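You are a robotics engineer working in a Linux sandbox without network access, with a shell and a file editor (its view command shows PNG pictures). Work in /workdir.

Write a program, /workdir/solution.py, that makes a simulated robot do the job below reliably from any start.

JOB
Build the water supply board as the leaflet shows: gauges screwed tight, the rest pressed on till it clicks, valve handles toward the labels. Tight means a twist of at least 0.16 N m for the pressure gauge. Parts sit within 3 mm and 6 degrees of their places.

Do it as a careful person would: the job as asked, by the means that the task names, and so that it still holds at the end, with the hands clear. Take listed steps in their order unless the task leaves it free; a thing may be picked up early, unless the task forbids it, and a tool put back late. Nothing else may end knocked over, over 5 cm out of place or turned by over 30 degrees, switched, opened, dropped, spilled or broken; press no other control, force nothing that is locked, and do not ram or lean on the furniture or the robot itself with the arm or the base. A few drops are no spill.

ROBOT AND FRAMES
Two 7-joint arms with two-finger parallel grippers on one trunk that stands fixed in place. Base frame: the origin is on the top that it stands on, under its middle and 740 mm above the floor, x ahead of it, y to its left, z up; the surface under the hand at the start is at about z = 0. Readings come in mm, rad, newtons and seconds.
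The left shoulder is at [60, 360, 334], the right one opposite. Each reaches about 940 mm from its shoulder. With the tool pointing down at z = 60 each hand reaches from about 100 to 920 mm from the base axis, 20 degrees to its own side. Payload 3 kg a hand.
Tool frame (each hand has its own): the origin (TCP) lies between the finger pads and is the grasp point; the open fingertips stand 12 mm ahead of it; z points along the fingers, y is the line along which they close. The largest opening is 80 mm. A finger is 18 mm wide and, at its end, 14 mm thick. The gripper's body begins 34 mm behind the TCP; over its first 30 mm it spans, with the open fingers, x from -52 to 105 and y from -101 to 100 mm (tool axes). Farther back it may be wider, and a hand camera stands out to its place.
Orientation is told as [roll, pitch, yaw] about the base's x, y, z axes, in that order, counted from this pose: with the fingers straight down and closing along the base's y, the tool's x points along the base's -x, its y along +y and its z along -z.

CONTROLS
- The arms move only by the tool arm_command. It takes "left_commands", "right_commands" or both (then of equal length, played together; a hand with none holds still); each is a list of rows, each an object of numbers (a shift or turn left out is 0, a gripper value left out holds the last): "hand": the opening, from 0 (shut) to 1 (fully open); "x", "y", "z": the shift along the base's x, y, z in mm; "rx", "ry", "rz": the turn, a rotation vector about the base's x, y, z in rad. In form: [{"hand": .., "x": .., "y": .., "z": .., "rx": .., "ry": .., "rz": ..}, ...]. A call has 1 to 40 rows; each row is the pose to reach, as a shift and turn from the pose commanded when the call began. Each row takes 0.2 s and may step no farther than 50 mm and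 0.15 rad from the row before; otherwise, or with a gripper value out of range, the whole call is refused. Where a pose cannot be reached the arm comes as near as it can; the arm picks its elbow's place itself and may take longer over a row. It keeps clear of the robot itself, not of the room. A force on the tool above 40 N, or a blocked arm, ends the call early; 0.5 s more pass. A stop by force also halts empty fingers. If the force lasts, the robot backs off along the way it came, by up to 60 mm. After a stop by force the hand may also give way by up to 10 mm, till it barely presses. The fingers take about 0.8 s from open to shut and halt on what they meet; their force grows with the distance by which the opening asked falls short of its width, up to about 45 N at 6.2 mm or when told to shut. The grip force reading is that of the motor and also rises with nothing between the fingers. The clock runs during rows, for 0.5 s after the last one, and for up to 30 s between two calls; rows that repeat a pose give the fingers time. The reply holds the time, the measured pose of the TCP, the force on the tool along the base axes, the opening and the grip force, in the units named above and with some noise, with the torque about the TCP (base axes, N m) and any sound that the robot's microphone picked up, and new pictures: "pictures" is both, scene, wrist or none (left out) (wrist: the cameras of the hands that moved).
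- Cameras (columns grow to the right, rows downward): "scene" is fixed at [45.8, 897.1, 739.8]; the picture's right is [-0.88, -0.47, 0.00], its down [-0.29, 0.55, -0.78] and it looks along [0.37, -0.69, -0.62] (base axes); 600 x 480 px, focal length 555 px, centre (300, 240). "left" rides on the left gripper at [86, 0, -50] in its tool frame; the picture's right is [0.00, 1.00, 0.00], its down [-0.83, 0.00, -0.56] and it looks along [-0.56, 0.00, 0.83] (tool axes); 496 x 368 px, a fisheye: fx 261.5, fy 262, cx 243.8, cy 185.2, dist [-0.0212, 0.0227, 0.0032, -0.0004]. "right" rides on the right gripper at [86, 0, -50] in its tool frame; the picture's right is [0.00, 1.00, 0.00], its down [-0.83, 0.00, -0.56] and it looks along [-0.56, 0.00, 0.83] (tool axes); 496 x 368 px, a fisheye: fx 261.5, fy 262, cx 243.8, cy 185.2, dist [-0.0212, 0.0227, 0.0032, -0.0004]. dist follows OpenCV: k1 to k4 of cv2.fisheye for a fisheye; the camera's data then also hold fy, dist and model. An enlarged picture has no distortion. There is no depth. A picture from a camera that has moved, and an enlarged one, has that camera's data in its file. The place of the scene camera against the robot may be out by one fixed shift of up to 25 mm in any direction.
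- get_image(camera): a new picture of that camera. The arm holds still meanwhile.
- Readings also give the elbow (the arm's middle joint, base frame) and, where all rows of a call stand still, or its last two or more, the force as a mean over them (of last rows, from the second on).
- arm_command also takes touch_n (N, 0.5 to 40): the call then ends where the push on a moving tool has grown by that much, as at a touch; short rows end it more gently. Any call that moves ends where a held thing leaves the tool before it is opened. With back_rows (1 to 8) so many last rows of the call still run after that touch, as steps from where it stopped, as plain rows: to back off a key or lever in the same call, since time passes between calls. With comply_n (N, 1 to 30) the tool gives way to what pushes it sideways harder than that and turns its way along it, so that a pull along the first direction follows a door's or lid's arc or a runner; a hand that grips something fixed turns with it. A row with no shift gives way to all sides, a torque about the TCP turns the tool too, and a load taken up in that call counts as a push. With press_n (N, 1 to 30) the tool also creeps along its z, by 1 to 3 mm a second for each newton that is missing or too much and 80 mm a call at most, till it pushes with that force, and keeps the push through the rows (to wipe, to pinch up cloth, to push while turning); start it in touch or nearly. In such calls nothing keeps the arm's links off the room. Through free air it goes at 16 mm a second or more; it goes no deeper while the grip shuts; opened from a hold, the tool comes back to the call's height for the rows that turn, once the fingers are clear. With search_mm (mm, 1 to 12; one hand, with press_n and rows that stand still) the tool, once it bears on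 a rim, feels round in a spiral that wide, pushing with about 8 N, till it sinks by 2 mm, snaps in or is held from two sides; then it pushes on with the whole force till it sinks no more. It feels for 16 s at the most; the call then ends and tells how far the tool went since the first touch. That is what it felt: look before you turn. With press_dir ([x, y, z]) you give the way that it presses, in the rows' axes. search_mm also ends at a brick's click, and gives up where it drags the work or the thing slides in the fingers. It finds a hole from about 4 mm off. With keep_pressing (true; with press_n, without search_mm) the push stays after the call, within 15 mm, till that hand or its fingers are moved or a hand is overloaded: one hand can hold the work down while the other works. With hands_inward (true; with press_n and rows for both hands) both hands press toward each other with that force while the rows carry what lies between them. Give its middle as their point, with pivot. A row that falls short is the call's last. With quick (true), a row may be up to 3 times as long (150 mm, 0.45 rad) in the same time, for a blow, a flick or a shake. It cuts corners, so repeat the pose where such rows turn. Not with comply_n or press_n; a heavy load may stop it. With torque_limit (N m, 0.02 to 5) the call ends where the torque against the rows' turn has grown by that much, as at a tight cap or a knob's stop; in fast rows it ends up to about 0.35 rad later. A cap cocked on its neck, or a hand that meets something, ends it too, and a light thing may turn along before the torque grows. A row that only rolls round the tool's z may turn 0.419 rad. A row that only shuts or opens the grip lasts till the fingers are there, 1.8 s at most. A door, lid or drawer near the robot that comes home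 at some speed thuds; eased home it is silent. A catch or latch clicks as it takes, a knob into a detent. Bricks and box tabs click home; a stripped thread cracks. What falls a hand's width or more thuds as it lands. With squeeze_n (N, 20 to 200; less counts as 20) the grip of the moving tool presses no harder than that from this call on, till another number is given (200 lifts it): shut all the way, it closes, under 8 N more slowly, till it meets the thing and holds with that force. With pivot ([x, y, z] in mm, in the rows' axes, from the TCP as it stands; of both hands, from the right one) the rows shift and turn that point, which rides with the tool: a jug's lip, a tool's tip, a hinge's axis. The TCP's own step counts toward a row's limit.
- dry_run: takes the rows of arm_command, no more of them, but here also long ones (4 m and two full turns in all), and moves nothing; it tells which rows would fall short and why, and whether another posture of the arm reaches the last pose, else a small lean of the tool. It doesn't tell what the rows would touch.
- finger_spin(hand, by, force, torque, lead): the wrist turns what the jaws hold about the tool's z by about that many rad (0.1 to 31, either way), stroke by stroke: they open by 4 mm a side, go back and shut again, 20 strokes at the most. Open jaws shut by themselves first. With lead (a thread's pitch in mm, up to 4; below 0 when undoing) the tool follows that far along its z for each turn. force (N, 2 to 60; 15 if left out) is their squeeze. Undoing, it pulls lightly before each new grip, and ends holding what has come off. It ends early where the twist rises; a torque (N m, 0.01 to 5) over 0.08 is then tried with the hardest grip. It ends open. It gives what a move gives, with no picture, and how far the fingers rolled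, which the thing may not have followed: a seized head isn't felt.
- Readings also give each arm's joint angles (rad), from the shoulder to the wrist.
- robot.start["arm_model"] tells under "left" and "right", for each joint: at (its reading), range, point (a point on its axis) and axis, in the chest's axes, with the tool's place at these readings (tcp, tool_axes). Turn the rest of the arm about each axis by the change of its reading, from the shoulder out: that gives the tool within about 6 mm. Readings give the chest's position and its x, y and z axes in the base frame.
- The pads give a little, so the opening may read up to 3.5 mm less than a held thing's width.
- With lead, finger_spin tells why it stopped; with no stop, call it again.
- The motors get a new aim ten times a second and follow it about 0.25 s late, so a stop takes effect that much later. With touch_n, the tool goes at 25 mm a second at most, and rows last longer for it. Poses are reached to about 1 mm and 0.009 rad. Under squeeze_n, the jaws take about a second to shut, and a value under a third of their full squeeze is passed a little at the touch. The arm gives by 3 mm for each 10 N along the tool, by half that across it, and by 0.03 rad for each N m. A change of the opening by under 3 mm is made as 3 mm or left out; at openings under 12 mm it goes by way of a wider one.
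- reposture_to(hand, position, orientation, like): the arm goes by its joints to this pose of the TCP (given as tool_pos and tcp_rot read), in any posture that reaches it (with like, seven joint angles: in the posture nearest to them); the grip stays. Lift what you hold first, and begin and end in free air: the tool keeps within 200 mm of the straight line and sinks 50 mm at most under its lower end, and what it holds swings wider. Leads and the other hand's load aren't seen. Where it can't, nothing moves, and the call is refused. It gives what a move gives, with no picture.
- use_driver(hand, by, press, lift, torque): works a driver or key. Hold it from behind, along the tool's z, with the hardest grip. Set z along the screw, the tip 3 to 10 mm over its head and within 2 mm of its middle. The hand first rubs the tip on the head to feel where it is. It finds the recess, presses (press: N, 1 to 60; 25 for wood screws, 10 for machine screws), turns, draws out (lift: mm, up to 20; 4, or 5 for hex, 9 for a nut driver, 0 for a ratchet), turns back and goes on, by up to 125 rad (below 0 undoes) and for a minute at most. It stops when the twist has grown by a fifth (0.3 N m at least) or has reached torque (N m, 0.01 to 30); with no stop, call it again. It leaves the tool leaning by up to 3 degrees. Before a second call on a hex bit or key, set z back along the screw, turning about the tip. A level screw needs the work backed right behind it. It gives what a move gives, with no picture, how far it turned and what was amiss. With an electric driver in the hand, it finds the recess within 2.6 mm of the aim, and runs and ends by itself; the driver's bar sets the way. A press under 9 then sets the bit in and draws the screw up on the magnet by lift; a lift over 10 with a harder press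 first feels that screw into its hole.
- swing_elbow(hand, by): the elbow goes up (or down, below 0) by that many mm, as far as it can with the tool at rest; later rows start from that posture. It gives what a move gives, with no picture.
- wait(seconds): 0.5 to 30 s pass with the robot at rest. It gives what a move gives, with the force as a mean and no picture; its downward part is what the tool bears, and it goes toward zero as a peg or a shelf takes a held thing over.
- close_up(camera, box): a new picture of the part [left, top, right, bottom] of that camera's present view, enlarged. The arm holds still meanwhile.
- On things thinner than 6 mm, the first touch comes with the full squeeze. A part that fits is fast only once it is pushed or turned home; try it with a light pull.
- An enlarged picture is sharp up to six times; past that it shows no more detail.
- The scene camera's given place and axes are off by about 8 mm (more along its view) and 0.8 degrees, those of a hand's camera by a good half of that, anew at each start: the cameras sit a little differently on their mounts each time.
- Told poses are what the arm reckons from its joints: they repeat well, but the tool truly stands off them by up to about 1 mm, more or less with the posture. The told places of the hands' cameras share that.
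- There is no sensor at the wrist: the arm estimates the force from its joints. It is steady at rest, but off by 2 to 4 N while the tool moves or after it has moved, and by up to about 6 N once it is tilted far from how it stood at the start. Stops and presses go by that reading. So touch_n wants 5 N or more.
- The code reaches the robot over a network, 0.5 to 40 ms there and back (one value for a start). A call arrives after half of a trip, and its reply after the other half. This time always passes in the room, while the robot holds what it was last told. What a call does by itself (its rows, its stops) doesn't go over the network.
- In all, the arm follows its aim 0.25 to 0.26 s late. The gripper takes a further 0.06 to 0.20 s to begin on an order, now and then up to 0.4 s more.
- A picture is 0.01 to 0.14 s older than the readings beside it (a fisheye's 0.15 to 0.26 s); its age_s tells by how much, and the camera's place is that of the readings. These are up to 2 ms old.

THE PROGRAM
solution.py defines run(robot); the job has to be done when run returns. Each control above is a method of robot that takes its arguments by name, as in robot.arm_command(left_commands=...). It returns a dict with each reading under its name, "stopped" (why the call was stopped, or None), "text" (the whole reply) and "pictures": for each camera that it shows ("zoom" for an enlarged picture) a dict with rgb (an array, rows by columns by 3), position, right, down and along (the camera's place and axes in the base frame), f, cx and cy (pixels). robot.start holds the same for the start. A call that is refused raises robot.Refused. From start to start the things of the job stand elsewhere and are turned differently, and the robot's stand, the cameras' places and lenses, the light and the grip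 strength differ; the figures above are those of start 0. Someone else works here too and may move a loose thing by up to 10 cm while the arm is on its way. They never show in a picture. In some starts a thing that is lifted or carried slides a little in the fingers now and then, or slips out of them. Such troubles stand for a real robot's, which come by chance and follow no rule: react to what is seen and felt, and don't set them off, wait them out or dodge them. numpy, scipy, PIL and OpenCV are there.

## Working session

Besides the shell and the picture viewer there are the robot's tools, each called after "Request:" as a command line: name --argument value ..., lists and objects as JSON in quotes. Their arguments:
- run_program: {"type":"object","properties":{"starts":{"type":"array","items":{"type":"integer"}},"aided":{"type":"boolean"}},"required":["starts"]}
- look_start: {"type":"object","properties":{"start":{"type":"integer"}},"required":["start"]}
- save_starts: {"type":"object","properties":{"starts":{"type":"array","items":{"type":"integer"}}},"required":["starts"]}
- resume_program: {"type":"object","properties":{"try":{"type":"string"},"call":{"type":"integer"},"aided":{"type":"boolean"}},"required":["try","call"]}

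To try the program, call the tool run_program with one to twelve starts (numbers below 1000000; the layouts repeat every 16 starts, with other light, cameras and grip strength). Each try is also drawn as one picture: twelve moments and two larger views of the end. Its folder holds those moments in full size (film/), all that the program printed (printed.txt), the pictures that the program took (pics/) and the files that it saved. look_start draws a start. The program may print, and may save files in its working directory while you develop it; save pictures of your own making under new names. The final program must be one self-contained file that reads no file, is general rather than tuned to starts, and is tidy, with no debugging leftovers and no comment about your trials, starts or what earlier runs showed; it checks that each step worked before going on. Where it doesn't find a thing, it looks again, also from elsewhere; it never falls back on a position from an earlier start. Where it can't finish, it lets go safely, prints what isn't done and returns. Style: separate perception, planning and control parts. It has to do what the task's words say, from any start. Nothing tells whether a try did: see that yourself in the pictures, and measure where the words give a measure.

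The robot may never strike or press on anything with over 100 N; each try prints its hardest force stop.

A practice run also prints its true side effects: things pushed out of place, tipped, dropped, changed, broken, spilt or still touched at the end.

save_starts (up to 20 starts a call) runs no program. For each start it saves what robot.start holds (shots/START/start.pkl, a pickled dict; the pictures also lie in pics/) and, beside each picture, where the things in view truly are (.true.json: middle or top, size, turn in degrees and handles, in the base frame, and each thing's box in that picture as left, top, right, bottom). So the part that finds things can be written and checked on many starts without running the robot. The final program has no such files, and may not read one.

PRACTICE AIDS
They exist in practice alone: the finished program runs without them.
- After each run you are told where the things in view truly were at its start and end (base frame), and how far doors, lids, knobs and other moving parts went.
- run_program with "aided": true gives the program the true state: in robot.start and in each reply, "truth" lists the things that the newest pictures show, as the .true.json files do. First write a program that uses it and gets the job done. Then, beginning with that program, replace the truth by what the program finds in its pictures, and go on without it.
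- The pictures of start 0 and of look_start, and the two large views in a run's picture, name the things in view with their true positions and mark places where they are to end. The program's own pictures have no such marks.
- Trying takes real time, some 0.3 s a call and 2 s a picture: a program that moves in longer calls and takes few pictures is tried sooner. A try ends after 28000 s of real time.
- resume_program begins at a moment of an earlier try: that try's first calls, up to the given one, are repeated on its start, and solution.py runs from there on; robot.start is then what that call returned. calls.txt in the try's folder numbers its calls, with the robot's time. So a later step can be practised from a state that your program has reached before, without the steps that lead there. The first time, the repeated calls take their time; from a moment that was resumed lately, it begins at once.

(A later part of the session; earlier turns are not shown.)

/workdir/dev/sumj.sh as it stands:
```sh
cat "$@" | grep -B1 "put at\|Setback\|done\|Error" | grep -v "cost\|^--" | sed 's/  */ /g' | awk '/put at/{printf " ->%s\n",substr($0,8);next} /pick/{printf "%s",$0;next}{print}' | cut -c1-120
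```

```bash
cd /workdir; ps aux | grep -E "t_j1|python" | grep -v grep | head; wc -l src/*.py dev/*; bash dev/sumj.sh my/ga.txt my/gb.txt 2>&1 | tail -40
```

```text
    14 src/00_head.py
   178 src/10_geometry.py
   225 src/20_models.py
    83 src/25_kinematics.py
   255 src/30_vision.py
   309 src/35_perception.py
   532 src/40_planning.py
   242 src/50_control.py
   528 src/60_job.py
    47 dev/cal_off.py
     3 dev/data.py
     4 dev/ed.py
   130 dev/hooks.py
    29 dev/jb.py
    24 dev/k1.py
    11 dev/lg.py
    28 dev/lib.py
     2 dev/mk.sh
     8 dev/prof.py
     7 dev/r1.py
    18 dev/r2.py
    15 dev/sheet.py
     1 dev/sumj.sh
    30 dev/sv.py
     8 dev/t_b1.py
    37 dev/t_b2.py
    17 dev/t_b3.py
     2 dev/t_b4.py
    17 dev/t_b5.py
    19 dev/t_b6.py
     8 dev/t_b7.py
    10 dev/t_c1.py
    29 dev/t_c2.py
    10 dev/t_c3.py
     7 dev/t_c4.py
    11 dev/t_c5.py
    15 dev/t_c6.py
    23 dev/t_c7.py
    10 dev/t_cal.py
    22 dev/t_d1.py
    29 dev/t_g1.py
    22 dev/t_g2.py
    16 dev/t_g3.py
    17 dev/t_g4.py
     8 dev/t_g5.py
    12 dev/t_h1.py
     8 dev/t_h2.py
    39 dev/t_j1.py
     8 dev/t_k.py
    13 dev/t_m1.py
    22 dev/t_p1.py
    12 dev/t_p10.py
     9 dev/t_p11.py
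    29 dev/t_p2.py
    17 dev/t_p3.py
    10 dev/t_p4.py
    11 dev/t_p5.py
    13 dev/t_p6.py
    16 dev/t_p7.py
     7 dev/t_p8.py
    11 dev/t_p9.py
    10 dev/t_r1.py
    14 dev/t_r2.py
     8 dev/t_s.py
    26 dev/x1.py
    11 dev/x10.py
    28 dev/x11.py
    22 dev/x12.py
    15 dev/x13.py
    32 dev/x2.py
    32 dev/x3.py
    12 dev/x4.py
    28 dev/x5.py
    22 dev/x6.py
    22 dev/x7.py
    18 dev/x8.py
     8 dev/x9.py
    42 dev/x_base.py
    53 dev/x_kin.py
    59 dev/x_view.py
   154 dev/xk.py
  3913 total
 pick blue valve [723 242] l side w24+12 at[1, -3, 14] tilt3 m11.1 -> [635. 406. 15.]
 pick blue valve [635 406] l side w24+12 at[1, -3, 14] tilt4 m11.0 -> [635. 318. 15.]
 pick blue valve [635 318] l side w24+12 at[1, -3, 14] tilt4 m11.0 -> [680. 406. 15.]
 pick blue valve [680 406] l side w24+12 at[1, -3, 14] tilt4 m11.0 -> [590. 406. 15.]
 pick blue valve [590 406] l side w24+12 at[1, -3, 14] tilt4 m11.0 -> [635. 318. 15.]
Setback: no blue valve could be gripped.
 pick blue valve [635 318] l side w24+12 at[1, -3, 14] tilt4 m11.0 -> [635. 318. 15.]
start 9 done 10 t 552
 pick blue header [ 243 -566] r UP w16+12 at[0, -12, 49] tilt0 m21.8 e[-170, 0, 45] -> [ 269. -576. 32.]
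 pick blue header [ 269 -576] r UP w16+12 at[0, -12, 49] tilt0 m21.8 e[90, 0, 65] -> [ 269. -576. 32.]
 pick blue header [ 269 -576] r UP w16+12 at[0, -12, 49] tilt0 m19.8 e[90, 0, 65] -> [ 269. -576. 32.]
 pick blue header [ 269 -576] r side w16+12 at[0, -12, 50] tilt0 m11.3 -> [ 269. -576. 32.]
 pick blue header [ 269 -576] r UP w16+12 at[0, -12, 49] tilt0 m21.8 e[90, 0, 65] -> [ 269. -576. 32.]
Setback: no blue header could be gripped.
 pick blue header [ 269 -576] r side w16+12 at[0, -12, 50] tilt0 m11.3 -> [ 269. -576. 32.]
 pick blue header [ 269 -576] r UP w16+12 at[0, -12, 49] tilt0 m21.8 e[90, 0, 65] -> [ 269. -576. 32.]
 pick blue header [ 269 -576] r side w16+12 at[0, -12, 50] tilt0 m11.3 -> [ 269. -576. 32.]
 pick blue header [ 269 -576] r UP w16+12 at[0, -12, 49] tilt0 m19.8 e[90, 0, 65] -> [ 269. -576. 32.]
 pick blue header [ 269 -576] r side w16+12 at[0, -12, 50] tilt0 m11.3 e[90, 0, 65] -> [ 269. -576. 32.]
Setback: no blue header could be gripped.
start 10 done 6 t 69
 pick blue valve [465 97] l side w24+12 at[0, 7, 58] tilt2 m9.1 -> [682. 604. 16.]
 pick gauge [ 82 507] l side w48+12 at[-5, -1, 32] tilt45 m7.7 e[64, 64, 65] -> [ 408. -238. 21.]
start 12 done 12 t 39
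 pick end stop [518 62] l side w31+12 at[8, -3, 16] tilt42 m7.2 SKEW -> [636. 316. 12.]
 pick red header [ 456 -359] r side w16+12 at[0, -12, 50] tilt0 m11.3 e[-90, 0, 65] -> [ 544. -615. 32.]
 pick gauge [589 161] l side w48+12 at[-1, 2, 30] tilt30 m9.8 e[64, 64, 65] -> [636. 316. 22.]
 pick red valve [476 107] l side w24+12 at[0, 3, 5] tilt5 m10.2 -> [635. 511. 15.]
 pick end stop [517 216] r side w31+12 at[10, 2, 16] tilt42 m6.1 SKEW -> [ 500. -465. 12.]
 pick end stop [118 170] l side w31+7 at[7, -1, 16] tilt8 m5.4 e[90, 0, 65] -> [ 410. -287. 12.]
 pick gauge [464 -8] r side w48+12 at[0, -2, 39] tilt15 m7.9 -> [ 455. -332. 22.]
start 8 done 12 t 68
 pick gauge [480 -9] r UP w48+12 at[0, 0, 35] tilt0 m21.0 -> [ 677. -428. 22.]
 pick gauge [457 161] l UP w48+12 at[0, 0, 35] tilt0 m21.8 -> [681. 415. 22.]
 pick blue valve [464 304] r side w24+12 at[1, 3, 14] tilt4 m11.0 -> [ 453. -382. 15.]
 pick end stop [523 202] r side w31+12 at[6, -1, 16] tilt48 m6.6 SKEW -> [ 542. -471. 12.]
start 11 done 12 t 40
 pick gauge [485 -9] r side w48+12 at[3, 0, 25] tilt30 m8.2 -> [ 500. -526. 23.]
 pick blue header [ 199 -505] r side w16+12 at[1, -12, 49] tilt15 m10.5 e[90, 0, 65] -> [ 275. -615. 32.]
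start 13 done 12 t 34
```

```bash
cd /workdir; cat src/00_head.py src/10_geometry.py src/20_models.py
```

```text
"""Builds the water supply board: headers into their clips, then end stops and gauges, then valves.

Lengths are in mm, angles in rad and poses are 4 x 4 matrices in the base frame.
The file runs from the general to the particular: geometry, models, perception, planning, control, job.
"""
import copy
import itertools
from dataclasses import dataclass, field, replace
from functools import lru_cache

import cv2
import numpy as np
from scipy.sparse.csgraph import dijkstra
from scipy.spatial.transform import Rotation


# ======================================================================================================
# Geometry
# ======================================================================================================

EX, EY, UP = np.eye(3)
DEG = np.pi / 180


def unit(v):
    v = np.asarray(v, float)
    return v / (np.linalg.norm(v, axis=-1, keepdims=True) + 1e-12)


def pose(position=(0, 0, 0), axes=None):
    T = np.eye(4)
    T[:3, 3] = position
    if axes is not None:
        T[:3, :3] = axes
    return T


def shift(x=0.0, y=0.0, z=0.0):
    return pose((x, y, z))


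def turn(axis, angle):
    return pose(axes=Rotation.from_rotvec(np.asarray(axis, float) * angle).as_matrix())


def nudge(six):
    """The pose of a shift and a rotation vector."""
    return pose(six[:3], Rotation.from_rotvec(six[3:6]).as_matrix())


def axes_from(z, x):
    """Axes with this z, and with x as near as can be to the given one."""
    z = unit(z)
    x = unit(x - z * np.dot(x, z))
    return np.stack([x, np.cross(z, x), z], 1)


def inverse(T):
    return pose(-T[:3, :3].T @ T[:3, 3], T[:3, :3].T)


def carry(T, points):
    """Points moved by a pose, or by each pose of a stack."""
    points = np.asarray(points, float)
    if points.ndim == 1:
        return T[..., :3, :3] @ points + T[..., :3, 3]
    return points @ np.swapaxes(T[..., :3, :3], -1, -2) + T[..., None, :3, 3]


def heading(direction):
    return np.arctan2(direction[1], direction[0])


def angle_between(a, b):
    return np.arccos(np.clip(unit(a) @ unit(b), -1, 1))


def difference(A, B):
    """The shift and the rotation vector, in base axes, that lead from pose A to pose B."""
    return B[:3, 3] - A[:3, 3], Rotation.from_matrix(B[:3, :3] @ A[:3, :3].T).as_rotvec()


def roll_pitch_yaw(T):
    yaw = heading(T[:3, 0])
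    R = turn(UP, -yaw) @ T
    return np.array([np.arctan2(-R[1, 2], R[1, 1]), np.arctan2(-R[2, 0], R[0, 0]), yaw])


def ramp(value, low, high):
    return np.clip((value - low) / (high - low), 0, 1)


@dataclass
class Solid:
    """A convex piece: its corners give its outline, a box or a cylinder round it gives its bulk."""
    colour: str
    corners: np.ndarray
    frame: np.ndarray
    half: np.ndarray
    is_round: bool

    def moved(self, T):
        return Solid(self.colour, carry(T, self.corners), T @ self.frame, self.half, self.is_round)

    def skin(self, spacing):
        """Points spread over the surface of the bulk."""
        ticks = [np.linspace(-h, h, int(np.ceil(2 * h / spacing)) + 1) for h in self.half]
        grid = np.stack(np.meshgrid(*ticks), -1).reshape(-1, 3)
        grid = grid[np.isclose(np.abs(grid), self.half).any(1)]
        if self.is_round:
            grid[:, :2] = unit(grid[:, :2]) * np.abs(grid[:, :2]).max(1, keepdims=True)
        return carry(self.frame, grid)


def block(colour, x, y, z):
    """A box given by its extent along each axis."""
    low, high = np.array([x, y, z], float).T
    return Solid(colour, np.array(list(itertools.product(x, y, z)), float), pose((low + high) / 2),
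                 (high - low) / 2, False)


def lathe(colour, *profile, sides=24):
    """A solid of revolution about z, given by (z, radius) pairs."""
    angles = (np.arange(sides) + 0.5) * 2 * np.pi / sides
    corners = np.array([(r * np.cos(a), r * np.sin(a), z) for z, r in profile for a in angles])
    heights, radii = np.array(profile, float).T
    half = np.array([radii.max(), radii.max(), np.ptp(heights) / 2])
    return Solid(colour, corners, shift(z=heights.min() + half[2]), half, True)


class Body:
    """A union of solids."""

    def __init__(self, solids):
        self.solids = list(solids)
        self.frames = np.array([s.frame for s in self.solids]).reshape(-1, 4, 4)
        self.halves = np.array([s.half for s in self.solids]).reshape(-1, 3)
        self.is_round = np.array([s.is_round for s in self.solids], bool)
        self.centres = self.frames[:, :3, 3]

    def __add__(self, other):
        return Body(self.solids + other.solids)

    def moved(self, T):
        return Body(s.moved(T) for s in self.solids)

    def grown(self, border):
        return Body(replace(s, half=s.half + border) for s in self.solids)

    def near(self, point, reach):
        gaps = np.linalg.norm(self.centres - point, axis=1) - np.linalg.norm(self.halves, axis=1)
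        return Body(itertools.compress(self.solids, gaps < reach))

    def corners(self):
        return np.concatenate([s.corners for s in self.solids])

    def skin(self, spacing):
        return np.concatenate([s.skin(spacing) for s in self.solids])

    def distance(self, points, reach=60.0):
        """The signed distance from each point to the bulk; exact up to reach."""
        flat = np.ascontiguousarray(points.reshape(-1, 3).T, np.float32)
        nearest = np.full(flat.shape[1], reach, np.float32)
        extents = np.einsum('kij,kj->ki', np.abs(self.frames[:, :3, :3]), self.halves) + reach
        low, high = (self.centres - extents).astype(np.float32), (self.centres + extents).astype(np.float32)
        for k in np.flatnonzero(((high > flat.min(1, initial=np.inf)) & (low < flat.max(1, initial=-np.inf))).all(1)):
            close = np.flatnonzero(((flat > low[k, :, None]) & (flat < high[k, :, None])).all(0))
            if len(close):
                axes = self.frames[k, :3, :3].T.astype(np.float32)
                x, y, z = np.abs(axes @ (flat[:, close] - self.centres[k, :, None].astype(np.float32)))
                hx, hy, hz = self.halves[k].astype(np.float32)
                gaps = np.array((np.hypot(x, y) - hx, z - hz) if self.is_round[k] else (x - hx, y - hy, z - hz))
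                gap = np.sqrt((np.maximum(gaps, 0) ** 2).sum(0)) + np.minimum(gaps.max(0), 0)
                nearest[close] = np.minimum(nearest[close], gap)
        return nearest.reshape(points.shape[:-1])

    def blocks(self, eye, points):
        """Whether the box round any solid lies between the eye and each point."""
        flat = points.reshape(-1, 3)
        rays = (flat - eye).astype(np.float32)
        hidden = np.zeros(len(flat), bool)
        for frame, half in zip(self.frames, self.halves):
            start = carry(inverse(frame), eye)
            if (np.abs(start) > half).any():
                steps = frame[:3, :3].T.astype(np.float32) @ rays.T + np.float32(1e-6)
                a, b = (((side * half - start).astype(np.float32)[:, None] / steps) for side in (-1, 1))
                entry, leave = np.minimum(a, b).max(0), np.maximum(a, b).min(0)
                hidden |= (entry < leave) & (entry < 1) & (entry > 0)
        return hidden.reshape(points.shape[:-1])


NOTHING = Body([])


# ======================================================================================================
# Models: the parts, the workplace and the robot
# ======================================================================================================

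# A fitting's frame has its origin in the mouth (a gauge's: the end of the thread) and z along its axis.
# A valve's handle stands out along x. A header's frame has its origin under its middle, z along the
# stubs and y toward the coloured end, like the board's.
STUB_Y = (48, -12, -72, -132)
PORT_Y = 118
STUB_TOP, PORT_TOP = 64, 46
ROW_X = {'red': 56, 'blue': -56}
VALVE_STUBS = {'red': (0, 2), 'blue': (0, 2, 3)}
BOARD_TOP, CLIP_FLOOR = 18, 30
GAUGE_PITCH, GAUGE_TORQUE, GAUGE_TURNS = 1.4, 0.3, 12.0
ALONG_X, ALONG_Y = turn(EY, np.pi / 2), turn(EX, -np.pi / 2)


def bar(colour, start, end):
    """A length of a header's octagonal bar."""
    radius = 14 / np.cos(np.pi / 8)
    return lathe(colour, (start, radius), (end, radius), sides=8).moved(shift(z=14) @ ALONG_Y)


def header_body(colour):
    cuts = (-172, -102, -42, 18, 83, 148)
    solids = [bar('brass', a, b) for a, b in zip(cuts, cuts[1:])] + [bar(colour, 148, 172)]
    solids += [block(colour, (-4, 4), (y - 10, y + 10), (28, 28.2)) for y in (83, 18, -42, -102)]
    solids.append(lathe('brass', (28, 11), (PORT_TOP, 11)).moved(shift(y=PORT_Y)))
    for y in STUB_Y:
        solids.append(lathe('brass', (28, 11.2), (34, 11.2), sides=6).moved(shift(y=y) @ turn(UP, np.pi / 6)))
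        solids.append(lathe('copper', (34, 8), (62.5, 8), (STUB_TOP, 6.7)).moved(shift(y=y)))
    return Body(solids)


SOCKET = [lathe('bore', (-0.1, 8), (0, 8)), lathe('grey', (0, 11.1), (2.4, 11.1)),
          lathe('brass', (2.4, 11.4), (3, 12), (22, 12))]


def valve_body(colour):
    return Body(SOCKET + [lathe('brass', (22, 12), (30, 13.1), (36, 13.5), (42, 13), (47, 10.8)),
                          lathe('brass', (47, 10.6), (65, 10.6)),
                          lathe('brass', (65, 5.8), (78, 5.8)),
                          lathe('brass', (13, 4), (21, 4), sides=12).moved(shift(z=36) @ ALONG_X),
                          block(colour, (21, 29), (-18.5, 18.5), (31.5, 40.5))])


STOP_BODY = Body(SOCKET + [lathe('brass', (22, 12), (26.5, 11.8), (31, 8.3))])
GAUGE_BODY = Body([lathe('brass', (0, 6.4), (13, 6.4)),
                   lathe('brass', (13, 7.6), (21, 7.6)),
                   lathe('black', (21, 23), (22, 24), (43, 24), (44, 23)),
                   lathe('white', (44, 21.8), (44.1, 21.8))])


def all_round(count, *orientations):
    return [turn(UP, yaw) @ R for R in orientations for yaw in np.arange(count) * 2 * np.pi / count]


@dataclass(eq=False)
class Kind:
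    """A kind of part.

    colours says how much each colour counts in recognising it, least_score is what a match must reach,
    rests are the ways it comes to lie and leans the turns that may come on top. The ways to hold it are
    (point, width): upright is that from above by which it is fitted, grips close across its axis and
    pinches along it.
    """
    name: str
    body: Body
    colours: dict
    least_score: float
    rests: list
    leans: list
    upright: tuple
    grips: list
    pinches: list
    is_round: bool = False

    def __post_init__(self):
        corners = self.body.corners()
        self.middle = (corners.min(0) + corners.max(0)) / 2
        self.radius = np.linalg.norm(corners - self.middle, axis=1).max()
        self.height = corners[:, 2].max()
        skin = self.body.skin(12)
        self.samples = skin[np.unique(np.round(skin / 16), axis=0, return_index=True)[1]]


def stretch(width, *heights):
    return [((0, 0, z), width) for z in heights]


STANDING, HEAD_DOWN = np.eye(4), turn(EY, np.pi)
HEADERS = {colour: Kind(f'{colour} header', header_body(colour), {'brass': 1, 'copper': 1, colour: 2}, 400,
                        all_round(72, STANDING), [turn(EY, roll * DEG) for roll in (0, 45, -45, 97, -97)],
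                        ((0, STUB_Y[1], 49), 16), [((0, STUB_Y[1], 46), 16)], [])
           for colour in ROW_X}
VALVES = {colour: Kind(f'{colour} valve', valve_body(colour), {'brass': 1, colour: 3}, 200,
                       all_round(24, *[turn(EY, 94 * DEG) @ turn(UP, side * 104 * DEG) for side in (1, -1)])
                       + all_round(12, STANDING),
                       [turn(EX, end + lean) for end in (0, np.pi) for lean in (0, 0.3, -0.3)],
                       ((0, 0, 58), 24), stretch(24, 14, 10, 6, 56, 61) + stretch(11.6, 76),
                       [((26, y, 36), 9) for y in (-10, 10)])
          for colour in ROW_X}
STOP = Kind('end stop', STOP_BODY, {'brass': 1, 'bore': 1}, 40,
            all_round(12, ALONG_X, turn(EY, 130 * DEG)) + [STANDING, HEAD_DOWN], [],
            ((0, 0, 24), 24), stretch(24, 7, 11, 15), stretch(31, 15.5), is_round=True)
GAUGE = Kind('gauge', GAUGE_BODY, {'black': 1, 'white': 1, 'brass': 2}, 200,
             all_round(12, ALONG_X, turn(EY, 40 * DEG)) + [STANDING, HEAD_DOWN], [],
             ((0, 0, 35), 48), stretch(48, 27, 23, 32), stretch(44, 22), is_round=True)
FITTINGS = (*VALVES.values(), GAUGE, STOP)
KINDS_OF_PART = (*HEADERS.values(), *FITTINGS)


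@dataclass(eq=False)
class Part:
    kind: Kind
    pose: np.ndarray
    certainty: float = 1.0

    @property
    def body(self):
        return self.kind.body.moved(self.pose)

    @property
    def centre(self):
        return carry(self.pose, self.kind.middle)


@dataclass(eq=False)
class Place:
    """Where a part belongs: its row, and its pose and the top of what it goes on, in that row's header."""
    name: str
    kind: Kind
    row: str
    seat: np.ndarray
    rim: float


def stub_place(kind, row, k):
    return Place(f'{kind.name} on stub {k + 1} of the {row} header', kind, row,
                 shift(0, STUB_Y[k], 42.5) @ turn(UP, np.pi), STUB_TOP)


# The leaflet's steps, in its order.
STEPS = ([Place(f'{row} header', HEADERS[row], row, np.eye(4), 20) for row in ROW_X],
         [stub_place(STOP, row, k) for row in ROW_X for k in range(4) if k not in VALVE_STUBS[row]]
         + [Place(f'gauge on the {row} header', GAUGE, row, shift(0, PORT_Y, 37), PORT_TOP) for row in ROW_X],
         [stub_place(VALVES[row], row, k) for row in ROW_X for k in VALVE_STUBS[row]])
PLACES = sum(STEPS, [])
HEADER_PLACES = {place.row: place for place in STEPS[0]}


def label(colour, x, y, length):
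    return block(colour, (x - 9, x + 9), (y - length / 2, y + length / 2), (BOARD_TOP + 0.4, BOARD_TOP + 0.5))


BOARD_LABELS = Body([label(colour if k in VALVE_STUBS[colour] else 'paper', x - 42, y, 46)
                     for colour, x in ROW_X.items() for k, y in enumerate(STUB_Y)]
                    + [label(colour, x - 36, 145, 60) for colour, x in ROW_X.items()])
BOARD_BASE = Body([block('wood', (-115, 115), (-205, 205), (0, BOARD_TOP))]
                  + [block(colour, (x - 20.5, x + 20.5), (y - 8, y + 8), (BOARD_TOP, 50))
                     for colour, x in ROW_X.items() for y in (83, -102)]
                  + [block('grey', (x - 16, x + 16), (y - 4, y + 4), (BOARD_TOP, 48))
                     for x in ROW_X.values() for y in (176.4, -176.4)])
PEGBOARD_TOP = 9
PEGBOARD_PLATE = Body([block('wood', (-133, 133), (-100, 100), (0, PEGBOARD_TOP))])
PEGBOARD = PEGBOARD_PLATE + Body(
    lathe('wood', (PEGBOARD_TOP, radius), (21, radius), sides=12).moved(shift(x, y))
    for x, radius, ys in ((-99, 7, (-66, 0, 66)), (-33, 7, (0, 66)), (33, 7, (-66, 0, 66)), (99, 16, (-66, 66)))
    for y in ys)

# The bench in the board's frame: the leaflet on its plinth, with room for how it may stand on it.
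BENCH_LOW, BENCH_HIGH = np.array([-390, -620]), np.array([460, 620])
BENCH_TOP = Body([block('', (-390, 460), (-620, 620), (-40, 0))])
LEAFLET = Body([block('grey', (208, 415), (-225, 225), (0, 62))]
               + [block('grey', (-10, 110), (-228, 228), (0, 300)).moved(shift(221, 0, 62) @ turn(EY, 27 * DEG))])
NEXT_BENCH = Body([block('grey', (520, 1200), (-1000, 1000), (0, 400))])


FINGERTIP = 12
OPEN_PADS = Body(block('black', (-8.8, 8.8), ys, (-4.6, 10.2)) for ys in ((-49.7, -40.3), (40.3, 49.7)))


def hand_body(opening):
    """The hand in the tool frame, the four solids of its fingers first."""
    solids = []
    for side in (1, -1):
        def across(a, b):
            return sorted((side * (opening / 2 + a), side * (opening / 2 + b)))
        solids += [block('grey', (-9, 9), across(0, 15), (-7, 12)), block('grey', (-11, 11), across(9, 26), (-34, -7))]
    return Body(solids + [block('grey', (-18, 18), (-101, 101), (-50, -34)),
                          block('grey', (-31, 31), (-102, 102), (-110, -50)),
                          block('grey', (-52, -24), (-19, 19), (-78, -38)),
                          block('grey', (66, 105), (-17, 17), (-84, -43)),
                          block('grey', (28, 90), (-17, 17), (-104, -72))])


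# Each arm in Craig's convention, its joint ranges, and balls (x, y, z, radius) that cover each link.
HANDS = ('left', 'right')
SIDE = {'left': 1, 'right': -1}
OTHER = {'left': 'right', 'right': 'left'}
LINK_LENGTH = (0, 0, 0, 82.5, -82.5, 0, 88)
LINK_OFFSET = (334, 0, 316, 0, 384, 0, 0)
LINK_TWIST = np.array([0, -90, 90, 90, -90, 90, 90]) * DEG
JOINT_ZERO = np.array([0, 0, 0, 0, 0, np.pi, 0])
JOINT_LOW = np.array([-2.862, -1.727, -2.862, 0.105, -2.862, -0.575, -3.647])
JOINT_HIGH = np.array([2.862, 1.727, 2.862, 3.036, 2.862, 3.124, 2.076])
JOINT_SLACK = np.array([0.08, 0.08, 0.08, 0.13, 0.08, 0.08, 0.08])
FLANGE_TO_TOOL = shift(z=207.3) @ turn(UP, np.pi)
LINK_BALLS = {
    2: [(0, 0, 65, 65), (0, 0, -65, 65), (0, -90, 0, 65), (0, -160, 0, 62)],
    3: [(0, 0, -80, 62), (30, 0, -30, 62), (82, 50, 0, 62), (82, -50, 0, 62)],
    4: [(-50, 45, 0, 62), (-82, 95, 0, 62)],
    5: [(0, 0, -220, 62), (0, 0, -165, 70), (0, 70, -110, 45), (0, -70, -110, 45), (0, 80, -55, 45),
        (0, -80, -55, 45), (0, 70, 0, 60), (0, -70, 0, 60)],
    6: [(0, 0, 0, 60), (88, 35, 0, 58), (88, -15, 0, 58)],
    7: [(0, 0, 70, 52), (0, 55, 72, 38), (0, -55, 72, 38)],
    8: [(0, y, z, radius) for y in (-80, -40, 0, 40, 80) for z, radius in ((-82, 42), (-52, 30))]
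       + [(-38, 0, -58, 28), (86, 0, -62, 30), (55, 0, -88, 28)]
       + [(0, y, -6, 24) for y in (-48, -16, 16, 48)]}
MAST = Body([block('grey', (-110, 48), (-32, 32), (0, 1000)), lathe('grey', (0, 50), (40, 50))])
ARM_FOOT = Body([lathe('grey', (0, 74), (70, 74)), lathe('grey', (70, 64), (280, 64)),
                 lathe('grey', (200, 80), (395, 80)), block('grey', (-160, 20), (-95, 95), (0, 25)),
                 block('grey', (-160, 0), (-75, 75), (25, 130))])
```

```bash
cd /workdir; pkill -f t_j1; cat src/25_kinematics.py src/30_vision.py
```

```text
# ======================================================================================================
# Kinematics
# ======================================================================================================

def link(joint, angle):
    """The pose of a link in the one before it, for each angle."""
    angle = np.asarray(angle, float)
    c, s, zero = np.cos(angle), np.sin(angle), np.zeros(angle.shape)
    ct, st, offset = np.cos(LINK_TWIST[joint]), np.sin(LINK_TWIST[joint]), LINK_OFFSET[joint]
    entries = [c, -s, zero, zero + LINK_LENGTH[joint], s * ct, c * ct, zero - st, zero - st * offset,
               s * st, c * st, zero + ct, zero + ct * offset, zero, zero, zero, zero + 1]
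    return np.stack(entries, -1).reshape(angle.shape + (4, 4))


def joint_signs(hand):
    return np.where(np.arange(7) % 2, (1, 1, 1, -1, 1, -1, 1), -SIDE[hand])


def arm_base(hand):
    return shift(60, 360 * SIDE[hand])


def link_poses(hand, joints):
    """The poses of the base, the seven links and the tool."""
    angles = joints * joint_signs(hand) + JOINT_ZERO
    poses = [arm_base(hand)]
    for joint in range(7):
        poses.append(poses[-1] @ link(joint, angles[..., joint]))
    return poses + [poses[-1] @ FLANGE_TO_TOOL]


def tool_pose(hand, joints):
    return link_poses(hand, joints)[-1]


def postures(hand, T, count=48):
    """Joint angles that bring the tool to a pose, in closed form for a spread of last-joint angles."""
    last = np.linspace(JOINT_LOW[6], JOINT_HIGH[6], count + 2)[1:-1] * -SIDE[hand]
    wrist = inverse(arm_base(hand)) @ T @ inverse(FLANGE_TO_TOOL) @ np.linalg.inv(link(6, last))
    shoulder = np.einsum('nji,nj->ni', wrist[:, :3, :3], LINK_OFFSET[0] * UP - wrist[:, :3, 3])
    upper, lower, crank = LINK_OFFSET[2], LINK_OFFSET[4], LINK_LENGTH[3]
    a, b = np.hypot(upper, crank), np.hypot(lower, crank)
    found = []
    with np.errstate(invalid='ignore'):
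        elbow = (np.arccos((a * a + b * b - (shoulder ** 2).sum(1)) / (2 * a * b))
                 + np.arctan2(upper, crank) + np.arctan2(lower, crank) - 2 * np.pi)
        seen = carry(np.linalg.inv(link(3, np.nan_to_num(elbow)) @ link(4, 0.0)), -upper * UP)
        rise = np.arcsin(seen[:, 2] / np.hypot(shoulder[:, 0], shoulder[:, 1]))
    for sixth in np.array([rise, np.pi - rise]) - heading(shoulder.T):
        fifth = heading(seen.T) - heading(np.einsum('nij,nj->in', link(5, sixth)[:, :3, :3], shoulder))
        R = wrist[:, :3, :3] @ (link(3, elbow) @ link(4, fifth) @ link(5, sixth))[:, :3, :3].transpose(0, 2, 1)
        for k in (1, -1):
            found.append(np.stack([np.arctan2(k * R[:, 1, 2], k * R[:, 0, 2]), k * np.arccos(R[:, 2, 2].clip(-1, 1)),
                                   np.arctan2(k * R[:, 2, 1], -k * R[:, 2, 0]), elbow, fifth, sixth, last], 1))
    joints = ((np.concatenate(found) - JOINT_ZERO) * joint_signs(hand) - JOINT_LOW) % (2 * np.pi) + JOINT_LOW
    return joints[(joints <= JOINT_HIGH).all(1)]


BALL_RADII = np.array([ball[3] for balls in LINK_BALLS.values() for ball in balls], float)
BALL_LINKS = np.array([index for index, balls in LINK_BALLS.items() for _ in balls])


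def ball_centres(hand, joints):
    poses = link_poses(hand, joints)
    return np.concatenate([carry(poses[index], np.array(balls)[:, :3]) for index, balls in LINK_BALLS.items()], -2)


def arm_body(hand, joints):
    """The links of an arm, without the hand."""
    balls = zip(ball_centres(hand, joints)[BALL_LINKS < 8], BALL_RADII)
    return Body(lathe('grey', (-r, 0.45 * r), (-0.4 * r, r), (0.4 * r, r), (r, 0.45 * r), sides=8).moved(pose(centre))
                for centre, r in balls)


FINGERS_DOWN = turn(EY, np.pi)
CAMERA_MOUNT = pose((86, 0, -50), axes_from((-0.562, 0, 0.827), EY))
FEET = {hand: ARM_FOOT.moved(arm_base(hand)) for hand in HANDS}
TRUNK = MAST + FEET['left'] + FEET['right']
# The robot won't take a hand close to the columns of its arms.
COLUMNS = Body(s for foot in FEET.values() for s in foot.solids if s.is_round).grown(27)
KEEP_OFF = TRUNK + COLUMNS


# ======================================================================================================
# Perception: pictures, colours and the fitting of models
# ======================================================================================================

@dataclass
class Calibration:
    """What is learnt about a camera: how it sits off its mount, and its colour cast."""
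    offset: np.ndarray = field(default_factory=lambda: np.zeros(6))
    cast: np.ndarray = field(default_factory=lambda: np.zeros(3))


class View:
    """A hand camera's picture, with the tool's pose at the time, and the robot as it then stood in the way."""

    def __init__(self, picture, tool, calibration, cover=NOTHING):
        self.rgb = np.ascontiguousarray(picture['rgb'])
        self.tool, self.calibration, self.cover = tool, calibration, cover
        self.focal = np.array([picture['f'], picture.get('fy', picture['f'])], float)
        self.middle = np.array([picture['cx'], picture['cy']], float) - 0.5
        self.lens = picture.get('dist') if picture.get('model') == 'fisheye' else None
        self.size = np.array(self.rgb.shape[1::-1])
        self.level = np.log(np.median(self.rgb[::4, ::4, 1]) + 6.0)
        self.update()

    def update(self):
        self.frame = self.tool @ CAMERA_MOUNT @ nudge(self.calibration.offset)
        self.eye = self.frame[:3, 3]

    def uncovered(self):
        view = copy.copy(self)
        view.cover = NOTHING
        return view

    def project(self, points):
        q = (points - self.eye) @ self.frame[:3, :3]
        if self.lens is None:
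            return q[..., :2] / np.maximum(q[..., 2:], 1e-3) * self.focal + self.middle
        angle = np.minimum(np.arctan2(np.linalg.norm(q[..., :2], axis=-1), q[..., 2]), 1.6)
        radius = angle * np.polyval([*self.lens[::-1], 1], angle ** 2)
        return unit(q[..., :2]) * radius[..., None] * self.focal + self.middle

    def shows(self, points, border=2):
        uv = self.project(points)
        return ((uv >= border) & (uv <= self.size - 1 - border)).all(-1)

    def hides(self, points):
        return self.cover.blocks(self.eye, points)

    def grain(self, point):
        """The size of a pixel at that point."""
        return np.linalg.norm(point - self.eye) / self.focal[0]

    def sample(self, points, blur=0.0):
        """The colours at a two-dimensional array of points, blurred by so many pixels."""
        uv = self.project(points).astype(np.float32)
        rgb = cv2.GaussianBlur(self.rgb, (0, 0), blur) if blur > 0.5 else self.rgb
        return cv2.remap(rgb, uv[..., 0], uv[..., 1], cv2.INTER_LINEAR, borderMode=cv2.BORDER_REPLICATE)

    def colours(self, points, blur=0.0):
        return classify(self.sample(points, blur), self.calibration.cast, self.level)


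def classify(rgb, cast, level):
    """How much each pixel looks like each material, from 0 to 1."""
    logs = np.log(rgb + np.float32(6)) - cast.astype(np.float32)
    red, yellow = logs[..., 0] - logs[..., 1], logs[..., 1] - logs[..., 2]
    light = logs[..., 1] - np.float32(level)
    glare = ramp(rgb[..., 0].astype(np.float32), 235, 252)
    plain = ramp(np.hypot(red, yellow), 0.45, 0.2)
    brass = ramp(yellow - red + 0.15 * glare, 0.18, 0.42) * ramp(yellow + 0.3 * glare, 0.3, 0.5)
    return {'brass': brass,
            'bore': np.maximum(brass, ramp(light, -0.4, -1.0)),
            'copper': ramp(red, 0.3, 0.45) * ramp(yellow, 0.12, 0.3) * ramp(yellow - red, 0.35, 0.15),
            'red': ramp(red - 0.8 * yellow, 0.2, 0.5),
            'blue': ramp(-red - yellow, 0.25, 0.55),
            'wood': ramp(red + yellow, 0.15, 0.35) * ramp(red + yellow, 0.95, 0.7),
            'black': ramp(light, 0.0, -0.9) * plain,
            'white': ramp(light, -0.1, 0.5) * plain,
            'paper': ramp(red + yellow, 0.42, 0.12)}


def outlines(body, eye, project):
    """The solids from far to near, boards first, each with the corners on its outline and their projections."""
    found = []
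    depth = np.linalg.norm(body.centres - eye, axis=1) + [1e4 * (s.colour == 'wood') for s in body.solids]
    for k in np.argsort(-depth):
        solid = body.solids[k]
        flat = project(solid.corners)
        hull = cv2.convexHull(flat.astype(np.float32), returnPoints=False)[:, 0]
        found.append((solid, solid.corners[hull], flat[hull]))
    return found


def outline_points(body, others, view, spacing):
    """Points on the visible colour edges of a body: place, outward direction, colours inside and outside."""
    ahead = body.centres.mean(0) - view.eye
    axes = axes_from(ahead, view.frame[:3, 0])

    def project(points):
        q = (points - view.eye) @ axes
        return q[:, :2] / np.maximum(q[:, 2:], 1.0) * np.linalg.norm(ahead)

    drawn = outlines(body + others, view.eye, project)
    own = {id(solid) for solid in body.solids}
    points, outward, owner = [], [], []
    for k, (solid, corners, flat) in enumerate(drawn):
        if id(solid) in own and solid.colour != 'grey':
            run = np.cumsum(np.linalg.norm(np.roll(flat, -1, 0) - flat, axis=1))
            marks = np.arange(spacing / 2, run[-1], spacing)
            side = np.searchsorted(run, marks)
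            part = (run[side] - marks) / np.diff(run, prepend=0)[side]
            start, end = corners[side], corners[(side + 1) % len(corners)]
            points.append(end + (start - end) * part[:, None])
            outward.append(unit(np.cross(end - start, points[-1] - view.eye)))
            owner += [k] * len(marks)
    points, outward, owner = np.concatenate(points), np.concatenate(outward), np.array(owner)
    probes = project(np.concatenate([points - 0.2 * outward, points + 0.7 * outward]))
    front = np.full(len(probes), -1)
    for k, (_, _, flat) in enumerate(drawn):
        sides = np.roll(flat, -1, 0) - flat
        normals = np.stack([sides[:, 1], -sides[:, 0]], 1)
        front[(probes @ normals.T <= (normals * flat).sum(1)).all(1)] = k
    inner, outer = front.reshape(2, -1)
    names = np.array([solid.colour for solid, _, _ in drawn] + [''])
    keep = (inner <= owner) & (outer < owner) & (names[outer] != names[owner]) & view.shows(points, 4)
    keep &= ~view.hides(points)
    return points[keep], outward[keep], names[owner[keep]], names[outer[keep]]


@dataclass
class Edges:
    """Outline points of a model, and where a picture shows the matching edges."""
    view: View
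    points: np.ndarray
    pixels: np.ndarray
    normals: np.ndarray
    strength: np.ndarray
    noise: float

    def misfit(self, motion):
        """How far each point lies from its edge once the model has made this motion."""
        return ((self.view.project(carry(motion, self.points)) - self.pixels) * self.normals).sum(1)


def find_edges(body, others, view, span, spacing):
    """Looks for the edge of each outline point within span of it."""
    grain = view.grain(body.centres.mean(0))
    points, outward, inside, outside = outline_points(body, others, view, max(spacing, 1.5 * grain))
    if len(points) < 6:
        return None
    step, width = max(0.5 * grain, span / 12), 4
    count = int(np.ceil(span / step)) + 1
    offsets = np.arange(0.5 - count - width, count + width) * step
    seen = view.colours(points[:, None] + outward[:, None] * offsets[:, None], max(0.6, 0.6 * step / grain))
    profile = np.zeros((len(points), len(offsets)), np.float32)
    for colour, likeness in seen.items():
        profile[inside == colour] += likeness[inside == colour]
        profile[outside == colour] -= likeness[outside == colour]
    profile[np.isin(outside, list(seen))] /= 2
    kernel = np.array([[0.15, 0.25, 0.3, 0.3, -0.3, -0.3, -0.25, -0.15]], np.float32)
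    drop = cv2.filter2D(profile, -1, kernel)[:, width:width + 2 * count + 1]
    places = np.arange(-count, count + 1) * step
    best = np.argmax((drop * (1 - 0.3 * (places / places[-1]) ** 2))[:, 1:-1], 1) + 1
    before, peak, after = (drop[np.arange(len(best)), best + k] for k in (-1, 0, 1))
    between = np.clip(0.5 * (after - before) / np.maximum(2 * peak - before - after, 1e-3), -1, 1)
    edge = points + outward * (places[best] + between * step)[:, None]
    along = np.cross(outward, unit(points - view.eye))
    pixels = view.project(edge)
    tangent, across = view.project(edge + along) - pixels, view.project(edge + outward) - pixels
    normals = np.stack([tangent[:, 1], -tangent[:, 0]], 1)
    normals /= (normals * across).sum(1, keepdims=True)
    return Edges(view, points, pixels, normals, np.clip(peak, 0, 1), np.hypot(0.3, 0.5 * grain))


def solve(misfit, weights, scale, start, spread, rounds=3):
    """Robust Gauss-Newton steps from start; spread says how far each unknown is expected from zero."""
    x, deltas = start.copy(), np.diag(np.minimum(spread, 1.0) * 1e-3)
    slope = np.stack([(misfit(x + d) - misfit(x)) / d.sum() for d in deltas], 1)
    for _ in range(rounds):
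        residual = misfit(x)
        w = weights / (1 + (residual / scale) ** 2)
        x -= np.linalg.solve(slope.T * w @ slope + np.diag(spread ** -2.0),
                             slope.T @ (w * residual) + x / spread ** 2)
    return x


def edge_weights(edges, span):
    """The weight of each edge, and the misfit at which it counts half."""
    weights = np.concatenate([ramp(e.strength, 0.1, 0.6) / e.noise ** 2 / 6 for e in edges])
    scale = np.concatenate([np.full(len(e.points), max(e.noise, span / 4)) for e in edges])
    return weights, scale


def agreement(edges, motion):
    """The share of the outline that the picture confirms."""
    close = ramp(np.abs(edges.misfit(motion)), 3 * edges.noise + 0.3, edges.noise + 0.3)
    return float(np.mean(close * ramp(edges.strength, 0.1, 0.4)))


def fit_pose(body, T, views, others, spread, spans=(6, 4, 2.5, 1.5), axes=None):
    """Fits a body to the edges in the views, starting at pose T.

    spread is the leeway along and about the given axes (else the base's), about the body's middle.
    Several views may each be a little off, as the arms are. Returns the pose and how well the views agree.
    """
    pivot = pose(carry(T, body.centres.mean(0)), axes)
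    local = inverse(pivot) @ T
    spacing = max(1.5, np.ptp(body.corners(), axis=0).max() / 60)
    spread = np.r_[spread, np.full(2 * len(views), 0.3 if len(views) > 1 else 0.001)]

    def placed(x, k):
        return pose(views[k].frame[:3, :2] @ x[6 + 2 * k:8 + 2 * k]) @ pivot @ nudge(x) @ local

    x, score = np.zeros(len(spread)), 0.0
    for span in spans:
        found = {k: find_edges(body.moved(placed(x, k)), others, view, span, spacing) for k, view in enumerate(views)}
        edges = {k: e for k, e in found.items() if e}
        if not edges:
            break
        back = {k: inverse(placed(x, k)) for k in edges}
        x = solve(lambda y: np.concatenate([e.misfit(placed(y, k) @ back[k]) for k, e in edges.items()]),
                  *edge_weights(edges.values(), span), x, spread)
        score = np.average([agreement(e, placed(x, k) @ back[k]) for k, e in edges.items()],
                           weights=[len(e.points) for e in edges.values()])
    return pivot @ nudge(x) @ local, score


class Plan:
    """A square of a level plane, as a grid on which pictures and models are compared."""

    def __init__(self, centre, half, step):
        self.centre, self.step, self.count = np.asarray(centre, float), step, int(np.ceil(half / step))
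        ticks = np.arange(-self.count, self.count + 1) * step
        self.points = self.centre + np.stack([*np.meshgrid(ticks, ticks), np.zeros((len(ticks),) * 2)], -1)

    def cell(self, points, eye):
        """Where the rays from the eye through the points meet the grid, in cells from its middle."""
        rays = points - eye
        hits = eye[:2] + rays[..., :2] * (self.centre[2] - eye[2]) / np.minimum(rays[..., 2:], -1.0)
        return (hits - self.centre[:2]) / self.step

    def draw(self, body, eye, palette, count=None):
        """A picture of a body on the grid, with a channel for each colour of the palette."""
        count = self.count if count is None else count
        canvas = np.zeros((2 * count + 1, 2 * count + 1, len(palette)), np.uint8)
        for solid, _, flat in outlines(body, eye, lambda points: self.cell(points, eye)):
            paint = [1 if solid.colour == colour or colour == 'any' else 0 for colour in palette]
            cv2.fillConvexPoly(canvas, np.round(np.clip(flat + count, -2000, 2000) * 16).astype(np.int32),
                               paint, shift=4)
        return canvas

    def colours(self, view):
        return view.colours(self.points, 0.4 * self.step / view.grain(self.centre))
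```

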